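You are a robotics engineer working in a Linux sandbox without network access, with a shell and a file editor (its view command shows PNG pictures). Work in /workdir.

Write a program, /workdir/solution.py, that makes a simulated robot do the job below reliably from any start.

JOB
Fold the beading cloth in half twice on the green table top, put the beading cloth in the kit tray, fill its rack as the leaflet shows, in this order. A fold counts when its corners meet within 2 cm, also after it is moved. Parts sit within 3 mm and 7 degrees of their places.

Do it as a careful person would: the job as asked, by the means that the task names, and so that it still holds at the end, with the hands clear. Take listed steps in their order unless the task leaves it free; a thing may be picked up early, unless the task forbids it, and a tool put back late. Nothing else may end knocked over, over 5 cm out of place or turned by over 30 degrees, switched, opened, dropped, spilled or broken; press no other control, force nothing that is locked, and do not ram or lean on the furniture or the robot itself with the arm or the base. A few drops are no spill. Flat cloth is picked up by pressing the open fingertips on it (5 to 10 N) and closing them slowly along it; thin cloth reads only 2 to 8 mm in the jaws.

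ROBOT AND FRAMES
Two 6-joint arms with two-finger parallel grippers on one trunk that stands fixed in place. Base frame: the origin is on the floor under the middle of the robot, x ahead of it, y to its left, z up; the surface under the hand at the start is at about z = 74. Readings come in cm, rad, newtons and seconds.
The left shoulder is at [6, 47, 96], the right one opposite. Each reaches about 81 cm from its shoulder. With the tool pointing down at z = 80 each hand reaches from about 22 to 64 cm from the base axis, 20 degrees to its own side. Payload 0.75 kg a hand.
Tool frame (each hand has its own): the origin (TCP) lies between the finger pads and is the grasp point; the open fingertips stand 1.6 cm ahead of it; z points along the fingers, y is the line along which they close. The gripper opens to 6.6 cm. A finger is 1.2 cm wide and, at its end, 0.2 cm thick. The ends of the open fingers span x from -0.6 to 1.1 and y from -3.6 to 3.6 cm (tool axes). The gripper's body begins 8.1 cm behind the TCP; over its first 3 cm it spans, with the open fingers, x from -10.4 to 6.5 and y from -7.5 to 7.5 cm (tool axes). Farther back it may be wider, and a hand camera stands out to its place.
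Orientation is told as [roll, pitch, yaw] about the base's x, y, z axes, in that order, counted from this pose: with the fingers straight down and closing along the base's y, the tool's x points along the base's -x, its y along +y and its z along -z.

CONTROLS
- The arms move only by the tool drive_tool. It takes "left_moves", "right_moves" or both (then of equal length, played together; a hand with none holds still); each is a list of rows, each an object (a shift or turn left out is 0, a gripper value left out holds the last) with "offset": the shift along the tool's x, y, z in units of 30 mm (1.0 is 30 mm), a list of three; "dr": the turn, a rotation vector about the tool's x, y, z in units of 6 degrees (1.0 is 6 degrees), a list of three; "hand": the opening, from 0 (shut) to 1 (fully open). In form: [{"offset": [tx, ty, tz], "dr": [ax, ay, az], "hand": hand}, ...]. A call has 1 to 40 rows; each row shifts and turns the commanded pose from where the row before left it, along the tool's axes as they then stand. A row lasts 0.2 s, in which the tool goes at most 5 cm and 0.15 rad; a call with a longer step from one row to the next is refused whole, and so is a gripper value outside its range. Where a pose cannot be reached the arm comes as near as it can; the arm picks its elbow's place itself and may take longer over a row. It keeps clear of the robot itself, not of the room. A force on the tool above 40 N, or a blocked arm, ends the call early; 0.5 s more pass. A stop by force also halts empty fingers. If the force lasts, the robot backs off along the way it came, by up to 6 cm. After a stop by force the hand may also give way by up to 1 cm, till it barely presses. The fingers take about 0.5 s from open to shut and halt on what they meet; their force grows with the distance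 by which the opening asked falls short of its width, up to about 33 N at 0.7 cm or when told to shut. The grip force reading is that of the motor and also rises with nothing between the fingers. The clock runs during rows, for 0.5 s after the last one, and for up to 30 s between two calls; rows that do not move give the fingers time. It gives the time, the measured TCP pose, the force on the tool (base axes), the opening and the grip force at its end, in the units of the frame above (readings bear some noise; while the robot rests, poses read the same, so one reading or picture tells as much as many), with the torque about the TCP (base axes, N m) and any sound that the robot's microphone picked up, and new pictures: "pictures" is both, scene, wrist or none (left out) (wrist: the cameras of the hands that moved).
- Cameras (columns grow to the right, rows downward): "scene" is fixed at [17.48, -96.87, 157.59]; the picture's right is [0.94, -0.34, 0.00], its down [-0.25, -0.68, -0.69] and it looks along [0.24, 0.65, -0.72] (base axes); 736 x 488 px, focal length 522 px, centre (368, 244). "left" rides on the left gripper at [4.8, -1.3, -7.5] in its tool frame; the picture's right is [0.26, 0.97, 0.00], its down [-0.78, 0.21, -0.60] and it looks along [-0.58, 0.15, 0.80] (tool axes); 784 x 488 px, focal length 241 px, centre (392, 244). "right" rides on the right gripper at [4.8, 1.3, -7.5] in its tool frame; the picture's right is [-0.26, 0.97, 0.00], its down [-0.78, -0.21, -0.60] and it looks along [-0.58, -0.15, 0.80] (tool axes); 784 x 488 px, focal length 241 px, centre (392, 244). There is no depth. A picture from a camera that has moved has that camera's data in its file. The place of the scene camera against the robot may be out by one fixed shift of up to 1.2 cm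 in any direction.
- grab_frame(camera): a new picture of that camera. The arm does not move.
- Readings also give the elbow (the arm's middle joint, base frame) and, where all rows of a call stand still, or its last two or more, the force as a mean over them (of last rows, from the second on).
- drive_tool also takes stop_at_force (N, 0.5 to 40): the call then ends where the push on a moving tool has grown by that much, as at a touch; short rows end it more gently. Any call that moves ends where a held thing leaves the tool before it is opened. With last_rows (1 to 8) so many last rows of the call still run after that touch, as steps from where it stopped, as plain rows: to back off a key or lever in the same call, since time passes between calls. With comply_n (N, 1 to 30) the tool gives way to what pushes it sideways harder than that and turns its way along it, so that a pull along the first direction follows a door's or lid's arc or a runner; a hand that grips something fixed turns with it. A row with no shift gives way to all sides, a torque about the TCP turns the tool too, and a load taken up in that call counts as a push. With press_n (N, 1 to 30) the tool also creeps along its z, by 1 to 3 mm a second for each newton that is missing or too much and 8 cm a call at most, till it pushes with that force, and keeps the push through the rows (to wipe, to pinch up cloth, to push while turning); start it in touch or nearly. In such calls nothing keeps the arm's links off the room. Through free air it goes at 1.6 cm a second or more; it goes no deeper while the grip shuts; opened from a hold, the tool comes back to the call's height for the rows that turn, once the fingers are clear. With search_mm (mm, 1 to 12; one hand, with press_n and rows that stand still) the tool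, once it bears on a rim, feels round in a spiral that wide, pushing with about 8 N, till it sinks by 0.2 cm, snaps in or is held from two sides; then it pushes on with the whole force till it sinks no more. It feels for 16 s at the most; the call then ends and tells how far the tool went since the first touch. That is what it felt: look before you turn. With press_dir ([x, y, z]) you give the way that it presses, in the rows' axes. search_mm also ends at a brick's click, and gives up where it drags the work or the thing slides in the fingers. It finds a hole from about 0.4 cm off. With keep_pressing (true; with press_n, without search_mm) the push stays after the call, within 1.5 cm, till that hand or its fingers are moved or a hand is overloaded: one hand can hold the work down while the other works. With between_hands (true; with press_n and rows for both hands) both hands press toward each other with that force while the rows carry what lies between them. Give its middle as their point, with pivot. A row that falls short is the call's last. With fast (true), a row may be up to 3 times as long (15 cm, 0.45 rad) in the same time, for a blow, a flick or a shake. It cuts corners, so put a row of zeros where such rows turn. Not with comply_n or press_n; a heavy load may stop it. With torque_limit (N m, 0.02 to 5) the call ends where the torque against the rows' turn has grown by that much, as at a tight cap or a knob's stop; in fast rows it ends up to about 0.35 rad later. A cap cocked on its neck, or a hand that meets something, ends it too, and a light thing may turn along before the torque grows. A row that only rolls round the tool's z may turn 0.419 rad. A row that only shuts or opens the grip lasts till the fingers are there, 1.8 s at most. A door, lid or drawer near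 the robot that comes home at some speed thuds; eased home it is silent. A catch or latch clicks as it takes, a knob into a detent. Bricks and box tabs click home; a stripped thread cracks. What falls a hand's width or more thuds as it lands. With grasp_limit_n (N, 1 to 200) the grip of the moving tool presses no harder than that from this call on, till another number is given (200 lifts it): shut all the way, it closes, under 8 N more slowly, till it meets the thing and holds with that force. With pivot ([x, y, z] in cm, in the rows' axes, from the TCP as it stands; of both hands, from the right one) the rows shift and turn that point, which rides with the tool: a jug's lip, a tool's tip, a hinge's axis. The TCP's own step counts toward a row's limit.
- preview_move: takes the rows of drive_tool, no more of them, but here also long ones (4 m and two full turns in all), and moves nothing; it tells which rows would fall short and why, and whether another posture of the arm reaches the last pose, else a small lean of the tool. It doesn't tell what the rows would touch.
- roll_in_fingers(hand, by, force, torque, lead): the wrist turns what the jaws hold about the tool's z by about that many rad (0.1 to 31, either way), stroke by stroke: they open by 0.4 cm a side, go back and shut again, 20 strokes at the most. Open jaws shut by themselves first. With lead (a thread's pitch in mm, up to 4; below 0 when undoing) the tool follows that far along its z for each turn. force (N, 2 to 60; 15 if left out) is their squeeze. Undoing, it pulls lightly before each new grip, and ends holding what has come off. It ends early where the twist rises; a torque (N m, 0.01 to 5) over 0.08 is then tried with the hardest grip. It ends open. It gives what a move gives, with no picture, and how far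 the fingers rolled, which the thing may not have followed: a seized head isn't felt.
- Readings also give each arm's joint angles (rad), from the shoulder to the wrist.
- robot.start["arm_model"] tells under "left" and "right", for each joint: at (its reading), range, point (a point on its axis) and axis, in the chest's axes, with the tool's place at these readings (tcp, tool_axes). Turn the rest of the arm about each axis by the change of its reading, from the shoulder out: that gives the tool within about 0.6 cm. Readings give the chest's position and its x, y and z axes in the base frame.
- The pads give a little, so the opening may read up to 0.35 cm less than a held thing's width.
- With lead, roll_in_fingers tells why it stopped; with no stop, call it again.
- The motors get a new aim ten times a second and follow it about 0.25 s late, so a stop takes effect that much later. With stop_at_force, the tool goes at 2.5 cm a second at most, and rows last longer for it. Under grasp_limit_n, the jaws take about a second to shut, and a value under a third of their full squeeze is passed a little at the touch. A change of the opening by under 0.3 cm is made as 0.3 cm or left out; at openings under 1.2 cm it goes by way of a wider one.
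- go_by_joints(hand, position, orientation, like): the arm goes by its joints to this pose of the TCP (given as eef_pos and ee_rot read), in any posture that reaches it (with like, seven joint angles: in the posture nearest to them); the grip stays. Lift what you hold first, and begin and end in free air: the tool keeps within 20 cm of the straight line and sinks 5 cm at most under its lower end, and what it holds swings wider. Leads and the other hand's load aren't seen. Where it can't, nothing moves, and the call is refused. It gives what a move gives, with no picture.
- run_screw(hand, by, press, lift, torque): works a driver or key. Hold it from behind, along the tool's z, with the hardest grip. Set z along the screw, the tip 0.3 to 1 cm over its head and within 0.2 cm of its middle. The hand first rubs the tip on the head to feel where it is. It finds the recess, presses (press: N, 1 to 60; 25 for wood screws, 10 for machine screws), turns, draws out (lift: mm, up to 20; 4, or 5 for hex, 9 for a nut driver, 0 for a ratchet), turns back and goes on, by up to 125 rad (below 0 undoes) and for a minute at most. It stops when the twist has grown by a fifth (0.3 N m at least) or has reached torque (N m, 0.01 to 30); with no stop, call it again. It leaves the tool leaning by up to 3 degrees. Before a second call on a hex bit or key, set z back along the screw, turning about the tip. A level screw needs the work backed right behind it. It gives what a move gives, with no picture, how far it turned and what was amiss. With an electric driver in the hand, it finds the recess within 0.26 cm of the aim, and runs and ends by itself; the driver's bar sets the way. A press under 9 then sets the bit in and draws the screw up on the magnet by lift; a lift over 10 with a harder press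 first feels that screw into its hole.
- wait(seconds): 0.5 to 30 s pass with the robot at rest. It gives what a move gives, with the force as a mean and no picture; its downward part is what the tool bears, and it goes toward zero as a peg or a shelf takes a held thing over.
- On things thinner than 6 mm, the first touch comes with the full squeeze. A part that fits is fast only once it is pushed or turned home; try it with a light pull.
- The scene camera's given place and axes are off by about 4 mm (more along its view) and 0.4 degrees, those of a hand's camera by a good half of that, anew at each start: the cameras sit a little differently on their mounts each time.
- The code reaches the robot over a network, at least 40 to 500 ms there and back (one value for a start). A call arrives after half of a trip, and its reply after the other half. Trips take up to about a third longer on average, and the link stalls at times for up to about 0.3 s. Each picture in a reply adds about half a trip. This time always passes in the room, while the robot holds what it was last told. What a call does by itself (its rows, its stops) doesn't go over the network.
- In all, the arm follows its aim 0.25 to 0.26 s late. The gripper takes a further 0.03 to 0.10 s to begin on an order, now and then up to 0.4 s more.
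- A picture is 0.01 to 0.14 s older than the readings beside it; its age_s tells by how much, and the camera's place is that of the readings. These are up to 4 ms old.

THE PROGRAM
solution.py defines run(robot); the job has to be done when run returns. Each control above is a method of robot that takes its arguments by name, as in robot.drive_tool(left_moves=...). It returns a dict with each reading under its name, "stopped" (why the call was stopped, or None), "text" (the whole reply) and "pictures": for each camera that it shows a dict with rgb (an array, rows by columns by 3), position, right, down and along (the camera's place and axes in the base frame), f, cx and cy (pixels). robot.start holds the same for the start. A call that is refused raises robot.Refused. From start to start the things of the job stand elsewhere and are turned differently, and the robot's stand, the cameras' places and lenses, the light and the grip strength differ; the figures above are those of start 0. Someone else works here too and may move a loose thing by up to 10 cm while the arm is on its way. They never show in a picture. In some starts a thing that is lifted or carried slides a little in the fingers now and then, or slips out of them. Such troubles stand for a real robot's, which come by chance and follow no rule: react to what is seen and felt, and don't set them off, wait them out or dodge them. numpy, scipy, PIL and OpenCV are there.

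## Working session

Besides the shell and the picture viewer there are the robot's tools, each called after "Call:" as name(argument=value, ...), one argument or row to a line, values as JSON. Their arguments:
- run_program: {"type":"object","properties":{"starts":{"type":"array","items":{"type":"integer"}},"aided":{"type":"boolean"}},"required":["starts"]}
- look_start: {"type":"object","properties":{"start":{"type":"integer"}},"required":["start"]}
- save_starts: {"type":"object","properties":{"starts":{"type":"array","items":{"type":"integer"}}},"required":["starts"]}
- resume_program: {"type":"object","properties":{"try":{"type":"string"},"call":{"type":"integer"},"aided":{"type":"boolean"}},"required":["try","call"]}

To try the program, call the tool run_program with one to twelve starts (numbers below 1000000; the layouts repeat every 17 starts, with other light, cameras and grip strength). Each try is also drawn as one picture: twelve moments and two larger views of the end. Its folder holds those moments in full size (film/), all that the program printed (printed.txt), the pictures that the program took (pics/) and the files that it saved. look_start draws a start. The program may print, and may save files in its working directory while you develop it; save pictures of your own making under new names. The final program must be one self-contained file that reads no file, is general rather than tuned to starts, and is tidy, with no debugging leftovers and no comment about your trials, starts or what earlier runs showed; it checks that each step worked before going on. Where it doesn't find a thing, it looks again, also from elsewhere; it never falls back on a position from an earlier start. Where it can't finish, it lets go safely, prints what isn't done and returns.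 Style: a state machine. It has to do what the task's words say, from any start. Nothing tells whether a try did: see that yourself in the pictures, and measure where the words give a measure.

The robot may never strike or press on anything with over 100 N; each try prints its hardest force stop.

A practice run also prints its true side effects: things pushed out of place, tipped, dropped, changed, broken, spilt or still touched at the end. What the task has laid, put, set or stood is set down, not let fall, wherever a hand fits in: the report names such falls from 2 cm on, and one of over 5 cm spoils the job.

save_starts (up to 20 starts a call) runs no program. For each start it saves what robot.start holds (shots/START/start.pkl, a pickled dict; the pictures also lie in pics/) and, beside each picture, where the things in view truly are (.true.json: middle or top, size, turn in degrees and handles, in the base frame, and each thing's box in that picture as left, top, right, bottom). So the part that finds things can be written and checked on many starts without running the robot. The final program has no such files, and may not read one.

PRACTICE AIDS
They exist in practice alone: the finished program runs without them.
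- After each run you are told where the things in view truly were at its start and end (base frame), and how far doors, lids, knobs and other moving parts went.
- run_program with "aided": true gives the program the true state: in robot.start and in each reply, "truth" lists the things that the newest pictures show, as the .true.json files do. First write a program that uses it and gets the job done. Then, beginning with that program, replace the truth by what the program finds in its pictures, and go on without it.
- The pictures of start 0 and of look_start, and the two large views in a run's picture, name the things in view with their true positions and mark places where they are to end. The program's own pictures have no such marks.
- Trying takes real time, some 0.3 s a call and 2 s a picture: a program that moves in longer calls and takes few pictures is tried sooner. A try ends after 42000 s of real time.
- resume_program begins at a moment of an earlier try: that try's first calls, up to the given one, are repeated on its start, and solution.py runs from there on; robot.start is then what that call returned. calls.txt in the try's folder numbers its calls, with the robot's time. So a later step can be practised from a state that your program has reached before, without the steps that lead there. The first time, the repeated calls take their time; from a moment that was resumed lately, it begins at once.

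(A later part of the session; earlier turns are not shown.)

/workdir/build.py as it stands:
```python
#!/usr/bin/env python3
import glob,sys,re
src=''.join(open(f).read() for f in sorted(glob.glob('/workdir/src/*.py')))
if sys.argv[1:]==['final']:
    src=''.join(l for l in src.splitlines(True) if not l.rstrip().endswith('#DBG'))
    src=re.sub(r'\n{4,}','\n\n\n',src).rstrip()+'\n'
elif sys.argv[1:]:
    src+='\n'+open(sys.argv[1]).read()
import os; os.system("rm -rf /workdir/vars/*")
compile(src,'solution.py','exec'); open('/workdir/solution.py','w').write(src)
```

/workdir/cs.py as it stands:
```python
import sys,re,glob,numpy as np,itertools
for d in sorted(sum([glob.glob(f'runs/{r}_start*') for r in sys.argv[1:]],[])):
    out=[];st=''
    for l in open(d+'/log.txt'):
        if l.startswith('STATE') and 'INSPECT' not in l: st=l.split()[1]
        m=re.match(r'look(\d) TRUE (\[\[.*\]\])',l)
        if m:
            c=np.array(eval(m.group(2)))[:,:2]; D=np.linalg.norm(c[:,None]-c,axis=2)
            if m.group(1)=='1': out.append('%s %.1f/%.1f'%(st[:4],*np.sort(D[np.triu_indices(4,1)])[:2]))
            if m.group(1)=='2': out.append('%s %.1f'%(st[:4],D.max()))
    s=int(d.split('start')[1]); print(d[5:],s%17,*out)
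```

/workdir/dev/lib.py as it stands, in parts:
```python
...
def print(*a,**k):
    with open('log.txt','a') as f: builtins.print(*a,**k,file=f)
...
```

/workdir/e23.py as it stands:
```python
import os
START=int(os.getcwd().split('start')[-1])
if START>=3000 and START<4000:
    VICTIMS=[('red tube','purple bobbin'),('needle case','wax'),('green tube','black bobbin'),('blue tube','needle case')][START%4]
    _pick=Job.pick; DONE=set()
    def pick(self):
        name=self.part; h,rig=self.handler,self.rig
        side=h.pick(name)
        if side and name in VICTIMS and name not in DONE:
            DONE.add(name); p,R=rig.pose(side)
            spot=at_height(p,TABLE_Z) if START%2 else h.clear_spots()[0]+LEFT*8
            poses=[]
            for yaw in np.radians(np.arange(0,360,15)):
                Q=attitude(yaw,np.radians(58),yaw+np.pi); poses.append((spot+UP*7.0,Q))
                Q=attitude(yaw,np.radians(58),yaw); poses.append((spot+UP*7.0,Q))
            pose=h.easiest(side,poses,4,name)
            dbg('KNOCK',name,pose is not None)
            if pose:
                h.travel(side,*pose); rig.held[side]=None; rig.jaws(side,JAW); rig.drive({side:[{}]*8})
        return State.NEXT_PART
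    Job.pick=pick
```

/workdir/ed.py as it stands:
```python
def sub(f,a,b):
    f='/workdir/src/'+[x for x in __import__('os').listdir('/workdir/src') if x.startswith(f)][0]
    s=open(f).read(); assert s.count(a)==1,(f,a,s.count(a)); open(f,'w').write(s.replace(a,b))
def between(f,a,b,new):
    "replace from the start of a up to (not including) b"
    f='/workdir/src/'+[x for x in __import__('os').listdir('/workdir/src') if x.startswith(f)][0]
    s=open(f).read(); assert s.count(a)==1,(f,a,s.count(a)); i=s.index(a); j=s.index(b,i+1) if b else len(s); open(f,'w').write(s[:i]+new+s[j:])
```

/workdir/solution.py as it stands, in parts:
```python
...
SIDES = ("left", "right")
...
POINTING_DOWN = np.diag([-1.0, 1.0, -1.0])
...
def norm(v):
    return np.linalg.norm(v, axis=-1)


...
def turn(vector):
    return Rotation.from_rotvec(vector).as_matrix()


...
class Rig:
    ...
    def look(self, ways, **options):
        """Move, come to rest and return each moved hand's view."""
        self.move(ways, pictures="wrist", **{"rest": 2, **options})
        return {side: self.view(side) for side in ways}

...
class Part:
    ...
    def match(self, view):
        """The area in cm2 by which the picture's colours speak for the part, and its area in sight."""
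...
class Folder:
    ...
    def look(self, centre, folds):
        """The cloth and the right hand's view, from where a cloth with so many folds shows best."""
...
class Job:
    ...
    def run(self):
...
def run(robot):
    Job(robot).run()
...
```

Call:
run_program(
  starts=[4001,4018,4005,3019,4006,3020,4008,3022,4009,4012,4007,4014],
  aided=true,
)

```text
start 4001: the program ran to its end; ended at 502 s after 212 calls; force stops 0; side effects: none; picture: runs/036_start4001/film.png
truly, at the start (base frame, cm): beading cloth middle [49.6, 0.8, 74.1], its own corners [[32.3, 16.8, 74.1], [33.8, -15.5, 74.1], [66.1, -14.5, 74.1], [64.5, 17.7, 74.1]], 100% lying open; green table top top [59.5, 3.0, 74.0], turned -90.0 degrees; kit tray top [55.0, -30.5, 74.5], turned -90.0 degrees; sample tube middle [60.6, 35.7, 77.2], turned -172.0 degrees; sample tube middle [32.8, 32.9, 77.2], turned -83.0 degrees; sample tube middle [41.4, 51.8, 77.2], turned -52.0 degrees; needle case middle [38.1, 35.2, 77.2], turned -90.0 degrees; thread bobbin middle [56.8, 44.3, 75.1], turned 25.0 degrees; thread bobbin middle [52.5, 27.3, 75.1], turned -8.0 degrees; beeswax cake middle [34.6, 40.2, 75.7], turned -114.0 degrees
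truly, at the end (base frame, cm): beading cloth middle [54.1, -31.1, 75.0], its own corners [[46.3, -23.2, 74.8], [46.4, -23.4, 74.9], [46.3, -23.7, 75.2], [46.7, -23.7, 74.6]], 26% lying open; green table top top [59.5, 3.0, 74.0], turned -90.0 degrees; kit tray top [55.0, -30.5, 74.5], turned -90.0 degrees; sample tube middle [38.5, -20.5, 77.8], turned 173.0 degrees; sample tube middle [38.6, -24.4, 77.8], turned -83.0 degrees; sample tube middle [38.5, -28.2, 77.8], turned -97.0 degrees; needle case middle [38.6, -31.9, 77.8], turned -86.0 degrees; thread bobbin middle [38.6, -35.7, 77.5], turned -9.0 degrees; thread bobbin middle [38.6, -35.7, 79.7], turned -7.0 degrees; beeswax cake middle [38.6, -40.1, 76.3], turned -133.0 degrees; kit tray middle [51.0, -30.5, 77.5], turned -90.0 degrees
The job is done.

start 4018: the program ran to its end; ended at 551 s after 211 calls; force stops 0; side effects: none; picture: runs/036_start4018/film.png
truly, at the start (base frame, cm): beading cloth middle [49.6, 0.8, 74.1], its own corners [[32.3, 16.8, 74.1], [33.8, -15.5, 74.1], [66.1, -14.5, 74.1], [64.5, 17.7, 74.1]], 100% lying open; green table top top [59.5, 3.0, 74.0], turned -90.0 degrees; kit tray top [55.0, -30.5, 74.5], turned -90.0 degrees; sample tube middle [60.6, 35.7, 77.2], turned -172.0 degrees; sample tube middle [32.8, 32.9, 77.2], turned -83.0 degrees; sample tube middle [41.4, 51.8, 77.2], turned -52.0 degrees; needle case middle [38.1, 35.2, 77.2], turned -90.0 degrees; thread bobbin middle [56.8, 44.3, 75.1], turned 25.0 degrees; thread bobbin middle [52.5, 27.3, 75.1], turned -8.0 degrees; beeswax cake middle [34.6, 40.2, 75.7], turned -114.0 degrees; kit tray middle [51.0, -30.5, 77.5], turned -90.0 degrees
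truly, at the end (base frame, cm): beading cloth middle [53.7, -30.9, 75.1], its own corners [[46.4, -22.7, 74.8], [46.0, -23.0, 74.9], [45.9, -23.2, 75.1], [46.6, -23.3, 74.6]], 27% lying open; green table top top [59.5, 3.0, 74.0], turned -90.0 degrees; kit tray top [55.0, -30.6, 74.5], turned -90.0 degrees; sample tube middle [38.5, -20.6, 77.8], turned 179.0 degrees; sample tube middle [38.5, -24.5, 77.8], turned -83.0 degrees; sample tube middle [38.4, -28.4, 77.8], turned -73.0 degrees; needle case middle [38.4, -32.1, 77.8], turned -101.0 degrees; thread bobbin middle [38.5, -35.8, 77.5], turned -5.0 degrees; thread bobbin middle [38.4, -35.8, 79.7], turned -8.0 degrees; beeswax cake middle [38.5, -40.1, 76.3], turned -132.0 degrees; kit tray middle [51.0, -30.6, 77.5], turned -90.0 degrees
The job is done.

start 4005: the program ran to its end; ended at 494 s after 214 calls; force stops 0; side effects: none; picture: runs/036_start4005/film.png
truly, at the start (base frame, cm): beading cloth middle [51.6, 9.9, 74.1], its own corners [[33.6, 25.4, 74.1], [36.2, -6.9, 74.1], [68.5, -4.9, 74.1], [65.9, 27.3, 74.1]], 100% lying open; green table top top [59.5, 8.0, 74.0], turned -90.0 degrees; kit tray top [55.0, -25.5, 74.5], turned -90.0 degrees; sample tube middle [44.2, 35.5, 77.2], turned 123.0 degrees; sample tube middle [41.8, 28.5, 77.2], turned 164.0 degrees; sample tube middle [56.7, 31.7, 77.2], turned -134.0 degrees; needle case middle [33.1, 35.3, 77.2], turned -56.0 degrees; thread bobbin middle [35.2, 27.9, 75.1], turned 140.0 degrees; thread bobbin middle [59.7, 55.6, 75.1], turned 47.0 degrees; beeswax cake middle [36.7, 45.4, 75.7], turned -88.0 degrees; kit tray middle [51.0, -25.5, 77.5], turned -90.0 degrees
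truly, at the end (base frame, cm): beading cloth middle [54.4, -26.3, 75.0], its own corners [[47.7, -17.8, 74.7], [47.1, -17.6, 74.9], [46.7, -18.3, 75.3], [47.8, -18.8, 74.6]], 28% lying open; green table top top [59.5, 8.0, 74.0], turned -90.0 degrees; kit tray top [55.0, -25.5, 74.5], turned -90.0 degrees; sample tube middle [38.6, -15.5, 77.8], turned 108.0 degrees; sample tube middle [38.6, -19.5, 77.8], turned 163.0 degrees; sample tube middle [38.6, -23.3, 77.8], turned -144.0 degrees; needle case middle [38.5, -27.0, 77.8], turned -54.0 degrees; thread bobbin middle [38.6, -30.8, 77.5], turned 141.0 degrees; thread bobbin middle [38.6, -30.7, 79.7], turned 4.0 degrees; beeswax cake middle [38.6, -34.9, 76.3], turned -110.0 degrees; kit tray middle [51.0, -25.5, 77.5], turned -90.0 degrees
The job is done.

start 3019: the program ran to its end; ended at 557 s after 234 calls; force stops 0; side effects: kit needles on the floor; picture: runs/036_start3019/film.png
truly, at the start (base frame, cm): beading cloth middle [51.6, 9.9, 74.1], its own corners [[33.6, 25.4, 74.1], [36.2, -6.9, 74.1], [68.5, -4.9, 74.1], [65.9, 27.3, 74.1]], 100% lying open; green table top top [59.5, 8.0, 74.0], turned -90.0 degrees; sample tube middle [44.2, 35.5, 77.2], turned 123.0 degrees; sample tube middle [41.8, 28.5, 77.2], turned 164.0 degrees; sample tube middle [56.7, 31.7, 77.2], turned -134.0 degrees; needle case middle [33.1, 35.3, 77.2], turned -56.0 degrees; thread bobbin middle [35.2, 27.9, 75.1], turned 140.0 degrees; thread bobbin middle [59.7, 55.6, 75.1], turned 47.0 degrees; beeswax cake middle [36.7, 45.4, 75.7], turned -88.0 degrees; kit tray middle [51.0, -25.5, 77.5], turned -90.0 degrees
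truly, at the end (base frame, cm): beading cloth middle [53.7, -26.2, 75.0], its own corners [[45.8, -18.4, 74.8], [46.0, -18.2, 74.9], [46.0, -18.6, 75.1], [46.2, -19.2, 74.6]], 27% lying open; green table top top [59.5, 8.0, 74.0], turned -90.0 degrees; kit tray top [55.1, -25.5, 74.5], turned -90.0 degrees; sample tube middle [38.7, -15.4, 77.8], turned 109.0 degrees; sample tube middle [38.7, -19.3, 77.8], turned 163.0 degrees; sample tube middle [38.5, -23.2, 77.8], turned 89.0 degrees; thread bobbin middle [38.5, -30.6, 77.5], turned 144.0 degrees; thread bobbin middle [38.6, -30.6, 79.7], turned 3.0 degrees; beeswax cake middle [38.5, -34.9, 76.3], turned -114.0 degrees; kit tray middle [51.1, -25.5, 77.5], turned -90.0 degrees
The job is done.

start 4006: the program ran to its end; ended at 530 s after 217 calls; force stops 0; side effects: none; picture: runs/036_start4006/film.png
truly, at the start (base frame, cm): beading cloth middle [49.6, 0.0, 74.1], its own corners [[32.2, 16.0, 74.1], [33.8, -16.3, 74.1], [66.1, -15.3, 74.1], [64.5, 16.9, 74.1]], 100% lying open; green table top top [59.5, -2.0, 74.0], turned -90.0 degrees; kit tray top [55.0, -35.5, 74.5], turned -90.0 degrees; sample tube middle [58.2, 32.4, 77.2], turned -90.0 degrees; sample tube middle [47.4, 26.0, 77.2], turned 60.0 degrees; sample tube middle [41.1, 42.5, 77.2], turned -151.0 degrees; needle case middle [42.4, 28.0, 77.2], turned -74.0 degrees; thread bobbin middle [36.5, 36.3, 75.1], turned 29.0 degrees; thread bobbin middle [63.4, 44.1, 75.1], turned 97.0 degrees; beeswax cake middle [38.1, 26.0, 75.7], turned -96.0 degrees
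truly, at the end (base frame, cm): beading cloth middle [53.3, -35.4, 75.0], its own corners [[46.8, -27.3, 74.6], [45.2, -28.7, 74.7], [45.0, -27.1, 74.8], [44.4, -29.7, 74.6]], 30% lying open; green table top top [59.5, -2.0, 74.0], turned -90.0 degrees; kit tray top [55.0, -35.5, 74.5], turned -90.0 degrees; sample tube middle [38.5, -25.4, 77.8], turned -105.0 degrees; sample tube middle [38.5, -29.4, 77.8], turned 58.0 degrees; sample tube middle [38.5, -33.3, 77.8], turned -179.0 degrees; needle case middle [38.5, -37.0, 77.8], turned -72.0 degrees; thread bobbin middle [38.6, -40.7, 77.5], turned 4.0 degrees; thread bobbin middle [38.5, -40.7, 79.7], turned 112.0 degrees; beeswax cake middle [38.4, -45.0, 76.3], turned -96.0 degrees; kit tray middle [51.0, -35.5, 77.5], turned -90.0 degrees
The job is done.

start 3020: the program ran to its end; ended at 620 s after 238 calls; force stops 0; side effects: none; picture: runs/036_start3020/film.png
truly, at the start (base frame, cm): beading cloth middle [49.6, 0.0, 74.1], its own corners [[32.2, 16.0, 74.1], [33.8, -16.3, 74.1], [66.1, -15.3, 74.1], [64.5, 16.9, 74.1]], 100% lying open; green table top top [59.5, -2.0, 74.0], turned -90.0 degrees; kit tray top [55.0, -35.5, 74.5], turned -90.0 degrees; sample tube middle [58.2, 32.4, 77.2], turned -90.0 degrees; sample tube middle [47.4, 26.0, 77.2], turned 60.0 degrees; sample tube middle [41.1, 42.5, 77.2], turned -151.0 degrees; needle case middle [42.4, 28.0, 77.2], turned -74.0 degrees; thread bobbin middle [36.5, 36.3, 75.1], turned 29.0 degrees; thread bobbin middle [63.4, 44.1, 75.1], turned 97.0 degrees; beeswax cake middle [38.1, 26.0, 75.7], turned -96.0 degrees; kit tray middle [51.0, -35.5, 77.5], turned -90.0 degrees
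truly, at the end (base frame, cm): beading cloth middle [53.5, -35.6, 75.0], its own corners [[45.5, -27.8, 74.8], [45.5, -27.8, 74.9], [45.6, -28.4, 75.1], [46.0, -28.5, 74.6]], 27% lying open; green table top top [59.5, -2.0, 74.0], turned -90.0 degrees; kit tray top [55.0, -35.5, 74.5], turned -90.0 degrees; sample tube middle [38.4, -25.5, 77.8], turned 162.0 degrees; sample tube middle [38.6, -29.5, 77.8], turned 59.0 degrees; sample tube middle [38.5, -33.2, 77.8], turned -180.0 degrees; needle case middle [38.4, -37.0, 77.8], turned -103.0 degrees; thread bobbin middle [38.5, -40.7, 77.5], turned -178.0 degrees; thread bobbin middle [38.5, -40.8, 79.7], turned 74.0 degrees; beeswax cake middle [38.5, -45.1, 76.3], turned -95.0 degrees; kit tray middle [51.0, -35.5, 77.5], turned -90.0 degrees
The job is done.

start 4008: the program ran to its end; ended at 506 s after 214 calls; force stops 0; side effects: none; picture: runs/036_start4008/film.png
truly, at the start (base frame, cm): beading cloth middle [46.6, 9.9, 74.1], its own corners [[28.6, 25.4, 74.1], [31.2, -6.9, 74.1], [63.5, -4.9, 74.1], [60.9, 27.3, 74.1]], 100% lying open; green table top top [54.5, 8.0, 74.0], turned -90.0 degrees; kit tray top [50.0, -25.5, 74.5], turned -90.0 degrees; sample tube middle [63.4, 32.3, 77.2], turned -65.0 degrees; sample tube middle [36.7, 34.4, 77.2], turned 143.0 degrees; sample tube middle [28.7, 40.2, 77.2], turned -104.0 degrees; needle case middle [35.3, 43.7, 77.2], turned -66.0 degrees; thread bobbin middle [43.2, 38.9, 75.1], turned -78.0 degrees; thread bobbin middle [30.2, 34.4, 75.1], turned 158.0 degrees; beeswax cake middle [59.2, 39.1, 75.7], turned -39.0 degrees; kit tray middle [46.0, -25.5, 77.5], turned -90.0 degrees
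truly, at the end (base frame, cm): beading cloth middle [48.4, -25.8, 75.0], its own corners [[39.7, -18.5, 74.8], [40.1, -18.7, 74.9], [40.1, -19.5, 75.1], [40.2, -18.9, 74.6]], 27% lying open; green table top top [54.5, 8.0, 74.0], turned -90.0 degrees; kit tray top [50.0, -25.6, 74.5], turned -90.0 degrees; sample tube middle [33.5, -15.6, 77.8], turned -83.0 degrees; sample tube middle [33.5, -19.4, 77.8], turned 128.0 degrees; sample tube middle [33.5, -23.4, 77.8], turned -119.0 degrees; needle case middle [33.5, -27.1, 77.8], turned -94.0 degrees; thread bobbin middle [33.6, -30.7, 77.5], turned -91.0 degrees; thread bobbin middle [33.5, -30.8, 79.7], turned 164.0 degrees; beeswax cake middle [33.6, -35.0, 76.3], turned -54.0 degrees; kit tray middle [46.0, -25.6, 77.5], turned -90.0 degrees; leaflet middle [74.5, -28.5, 87.3], turned -89.0 degrees
The job is done.

start 3022: the program ran to its end; ended at 296 s after 91 calls; force stops 0; side effects: none; picture: runs/036_start3022/film.png
truly, at the start (base frame, cm): beading cloth middle [46.6, 9.9, 74.1], its own corners [[28.6, 25.4, 74.1], [31.2, -6.9, 74.1], [63.5, -4.9, 74.1], [60.9, 27.3, 74.1]], 100% lying open; sample tube middle [63.4, 32.3, 77.2], turned -65.0 degrees; sample tube middle [36.7, 34.4, 77.2], turned 143.0 degrees; sample tube middle [28.7, 40.2, 77.2], turned -104.0 degrees; needle case middle [35.3, 43.7, 77.2], turned -66.0 degrees; thread bobbin middle [43.2, 38.9, 75.1], turned -78.0 degrees; thread bobbin middle [30.2, 34.4, 75.1], turned 158.0 degrees; beeswax cake middle [59.2, 39.1, 75.7], turned -39.0 degrees; kit tray middle [46.0, -25.5, 77.5], turned -90.0 degrees
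truly, at the end (base frame, cm): beading cloth middle [49.3, -26.3, 75.0], its own corners [[41.8, -18.1, 74.8], [41.9, -18.0, 74.9], [42.0, -18.3, 75.2], [42.2, -18.8, 74.6]], 27% lying open; green table top top [54.5, 8.0, 74.0], turned -90.0 degrees; kit tray top [50.0, -25.5, 74.5], turned -90.0 degrees; sample tube middle [33.5, -15.4, 77.8], turned -81.0 degrees; sample tube middle [36.3, 9.6, 75.2], turned -36.0 degrees; sample tube middle [28.7, 40.2, 77.2], turned -104.0 degrees; needle case middle [35.3, 43.7, 77.2], turned -66.0 degrees; thread bobbin middle [43.2, 38.9, 75.1], turned -78.0 degrees; thread bobbin middle [30.2, 34.4, 75.1], turned 158.0 degrees; beeswax cake middle [59.2, 39.1, 75.7], turned -39.0 degrees; kit tray middle [46.0, -25.5, 77.5], turned -90.0 degrees; leaflet middle [74.5, -28.5, 87.3], turned -89.0 degrees
Stopping: the step 'pick' keeps failing.
Not done: put the green tube in the rack, put the blue tube in the rack, put the needle case in the rack, put the purple bobbin in the rack, put the black bobbin in the rack, put the wax in the rack.

start 4009: the program ran to its end; ended at 519 s after 209 calls; force stops 0; side effects: none; picture: runs/036_start4009/film.png
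truly, at the start (base frame, cm): beading cloth middle [44.4, 4.0, 74.1], its own corners [[26.0, 18.9, 74.1], [29.6, -13.3, 74.1], [61.8, -10.2, 74.1], [58.1, 21.9, 74.1]], 100% lying open; green table top top [54.5, 3.0, 74.0], turned -90.0 degrees; kit tray top [50.0, -30.5, 74.5], turned -90.0 degrees; sample tube middle [50.7, 27.8, 77.2], turned 141.0 degrees; sample tube middle [29.4, 45.4, 77.2], turned 98.0 degrees; sample tube middle [34.8, 40.0, 77.2], turned -113.0 degrees; needle case middle [32.0, 23.4, 77.2], turned -117.0 degrees; thread bobbin middle [44.7, 44.1, 75.1], turned -136.0 degrees; thread bobbin middle [50.5, 37.8, 75.1], turned 80.0 degrees; beeswax cake middle [37.8, 28.7, 75.7], turned 38.0 degrees; kit tray middle [46.0, -30.5, 77.5], turned -90.0 degrees
truly, at the end (base frame, cm): beading cloth middle [48.2, -30.3, 75.0], its own corners [[39.8, -22.8, 74.8], [40.1, -23.2, 74.9], [40.0, -23.9, 75.1], [40.2, -23.1, 74.6]], 27% lying open; green table top top [54.5, 3.0, 74.0], turned -90.0 degrees; kit tray top [50.0, -30.5, 74.5], turned -90.0 degrees; sample tube middle [33.6, -20.4, 77.8], turned 142.0 degrees; sample tube middle [33.5, -24.5, 77.8], turned 66.0 degrees; sample tube middle [33.5, -28.2, 77.8], turned -133.0 degrees; needle case middle [33.4, -32.0, 77.8], turned -93.0 degrees; thread bobbin middle [33.5, -35.7, 77.5], turned -166.0 degrees; thread bobbin middle [33.5, -35.7, 79.7], turned 75.0 degrees; beeswax cake middle [33.5, -40.1, 76.3], turned 48.0 degrees; kit tray middle [46.0, -30.5, 77.5], turned -90.0 degrees; leaflet middle [74.7, -32.8, 87.3], turned -90.0 degrees
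The job is done.

start 4012: the program ran to its end; ended at 573 s after 220 calls; force stops 0; side effects: none; picture: runs/036_start4012/film.png
truly, at the start (base frame, cm): beading cloth middle [44.0, -3.5, 74.1], its own corners [[25.8, 11.6, 74.1], [28.9, -20.6, 74.1], [61.1, -18.0, 74.1], [58.0, 14.2, 74.1]], 100% lying open; green table top top [54.5, -2.0, 74.0], turned -90.0 degrees; kit tray top [50.0, -35.5, 74.5], turned -90.0 degrees; sample tube middle [43.9, 29.5, 77.2], turned -24.0 degrees; sample tube middle [60.3, 28.6, 77.2], turned 61.0 degrees; sample tube middle [33.1, 22.4, 77.2], turned 148.0 degrees; needle case middle [43.4, 19.3, 77.2], turned -96.0 degrees; thread bobbin middle [27.0, 18.9, 75.1], turned 99.0 degrees; thread bobbin middle [48.9, 23.3, 75.1], turned 152.0 degrees; beeswax cake middle [55.8, 21.7, 75.7], turned -166.0 degrees; kit tray middle [46.0, -35.5, 77.5], turned -90.0 degrees
truly, at the end (base frame, cm): beading cloth middle [48.6, -35.7, 75.0], its own corners [[40.1, -28.3, 74.8], [40.3, -28.6, 74.9], [40.3, -29.2, 75.1], [40.5, -28.7, 74.6]], 27% lying open; green table top top [54.5, -2.0, 74.0], turned -90.0 degrees; kit tray top [50.1, -35.6, 74.5], turned -90.0 degrees; sample tube middle [33.6, -25.6, 77.8], turned -25.0 degrees; sample tube middle [33.5, -29.6, 77.8], turned 46.0 degrees; sample tube middle [33.6, -33.5, 77.8], turned 162.0 degrees; needle case middle [33.6, -37.2, 77.8], turned -97.0 degrees; thread bobbin middle [33.6, -40.9, 77.5], turned 127.0 degrees; thread bobbin middle [33.5, -40.9, 79.7], turned 151.0 degrees; beeswax cake middle [33.6, -45.2, 76.3], turned -166.0 degrees; kit tray middle [46.1, -35.6, 77.5], turned -90.0 degrees; leaflet middle [74.0, -37.3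, 87.3], turned -91.0 degrees
The job is done.

start 4007: the program ran to its end; ended at 589 s after 226 calls; force stops 0; side effects: none; picture: runs/036_start4007/film.png
truly, at the start (base frame, cm): beading cloth middle [38.5, -6.9, 74.1], its own corners [[20.7, 8.8, 74.1], [22.9, -23.5, 74.1], [55.2, -21.9, 74.1], [53.0, 10.3, 74.1]], 100% lying open; green table top top [49.5, -7.0, 74.0], turned -90.0 degrees; kit tray top [45.0, -40.5, 74.5], turned -90.0 degrees; sample tube middle [52.0, 35.1, 77.2], turned 145.0 degrees; sample tube middle [37.5, 31.7, 77.2], turned -78.0 degrees; sample tube middle [56.3, 22.1, 77.2], turned -84.0 degrees; needle case middle [26.5, 13.1, 77.2], turned -75.0 degrees; thread bobbin middle [36.5, 18.6, 75.1], turned 109.0 degrees; thread bobbin middle [37.9, 14.0, 75.1], turned 4.0 degrees; beeswax cake middle [45.7, 24.8, 75.7], turned 29.0 degrees; kit tray middle [41.0, -40.5, 77.5], turned -90.0 degrees; leaflet middle [69.3, -39.0, 87.3], turned -91.0 degrees
truly, at the end (base frame, cm): beading cloth middle [44.0, -40.0, 75.0], its own corners [[35.3, -32.6, 74.8], [35.6, -33.0, 74.9], [35.6, -33.7, 75.2], [35.8, -33.1, 74.6]], 27% lying open; green table top top [49.5, -7.0, 74.0], turned -90.0 degrees; kit tray top [45.1, -40.6, 74.5], turned -90.0 degrees; sample tube middle [28.6, -30.6, 77.8], turned 128.0 degrees; sample tube middle [28.5, -34.5, 77.8], turned -82.0 degrees; sample tube middle [28.6, -38.5, 77.8], turned -85.0 degrees; needle case middle [28.7, -42.1, 77.8], turned -47.0 degrees; thread bobbin middle [28.6, -45.9, 77.5], turned 123.0 degrees; thread bobbin middle [28.7, -45.9, 79.7], turned 28.0 degrees; beeswax cake middle [28.7, -50.1, 76.3], turned 29.0 degrees;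 kit tray middle [41.1, -40.6, 77.5], turned -90.0 degrees; leaflet middle [69.3, -39.0, 87.3], turned -91.0 degrees
The job is done.

start 4014: the program ran to its end; ended at 519 s after 213 calls; force stops 0; side effects: none; picture: runs/036_start4014/film.png
truly, at the start (base frame, cm): beading cloth middle [38.9, 1.9, 74.1], its own corners [[21.8, 18.2, 74.1], [22.9, -14.2, 74.1], [55.2, -13.7, 74.1], [54.1, 18.6, 74.1]], 100% lying open; green table top top [49.5, 3.0, 74.0], turned -90.0 degrees; kit tray top [45.0, -30.5, 74.5], turned -90.0 degrees; sample tube middle [32.9, 26.0, 77.2], turned 72.0 degrees; sample tube middle [52.4, 30.8, 77.2], turned -77.0 degrees; sample tube middle [32.3, 40.4, 77.2], turned -54.0 degrees; needle case middle [37.2, 35.8, 77.2], turned -64.0 degrees; thread bobbin middle [37.5, 29.0, 75.1], turned 85.0 degrees; thread bobbin middle [44.9, 41.6, 75.1], turned 65.0 degrees; beeswax cake middle [36.6, 55.4, 75.7], turned 62.0 degrees; kit tray middle [41.0, -30.5, 77.5], turned -90.0 degrees; leaflet middle [69.4, -31.2, 87.3], turned -91.0 degrees
truly, at the end (base frame, cm): beading cloth middle [43.6, -31.1, 75.0], its own corners [[35.3, -23.3, 74.8], [35.7, -23.4, 74.9], [35.9, -23.8, 75.2], [36.1, -23.9, 74.6]], 27% lying open; kit tray top [45.0, -30.5, 74.5], turned -90.0 degrees; sample tube middle [28.4, -20.5, 77.8], turned 88.0 degrees; sample tube middle [28.6, -24.4, 77.8], turned -92.0 degrees; sample tube middle [28.6, -28.3, 77.8], turned -68.0 degrees; needle case middle [28.6, -32.0, 77.8], turned -80.0 degrees; thread bobbin middle [28.5, -35.7, 77.5], turned 86.0 degrees; thread bobbin middle [28.6, -35.8, 79.7], turned 35.0 degrees; beeswax cake middle [28.5, -40.1, 76.3],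 turned 18.0 degrees; kit tray middle [41.0, -30.5, 77.5], turned -90.0 degrees; leaflet middle [69.4, -31.2, 87.3], turned -91.0 degrees
The job is done.
```

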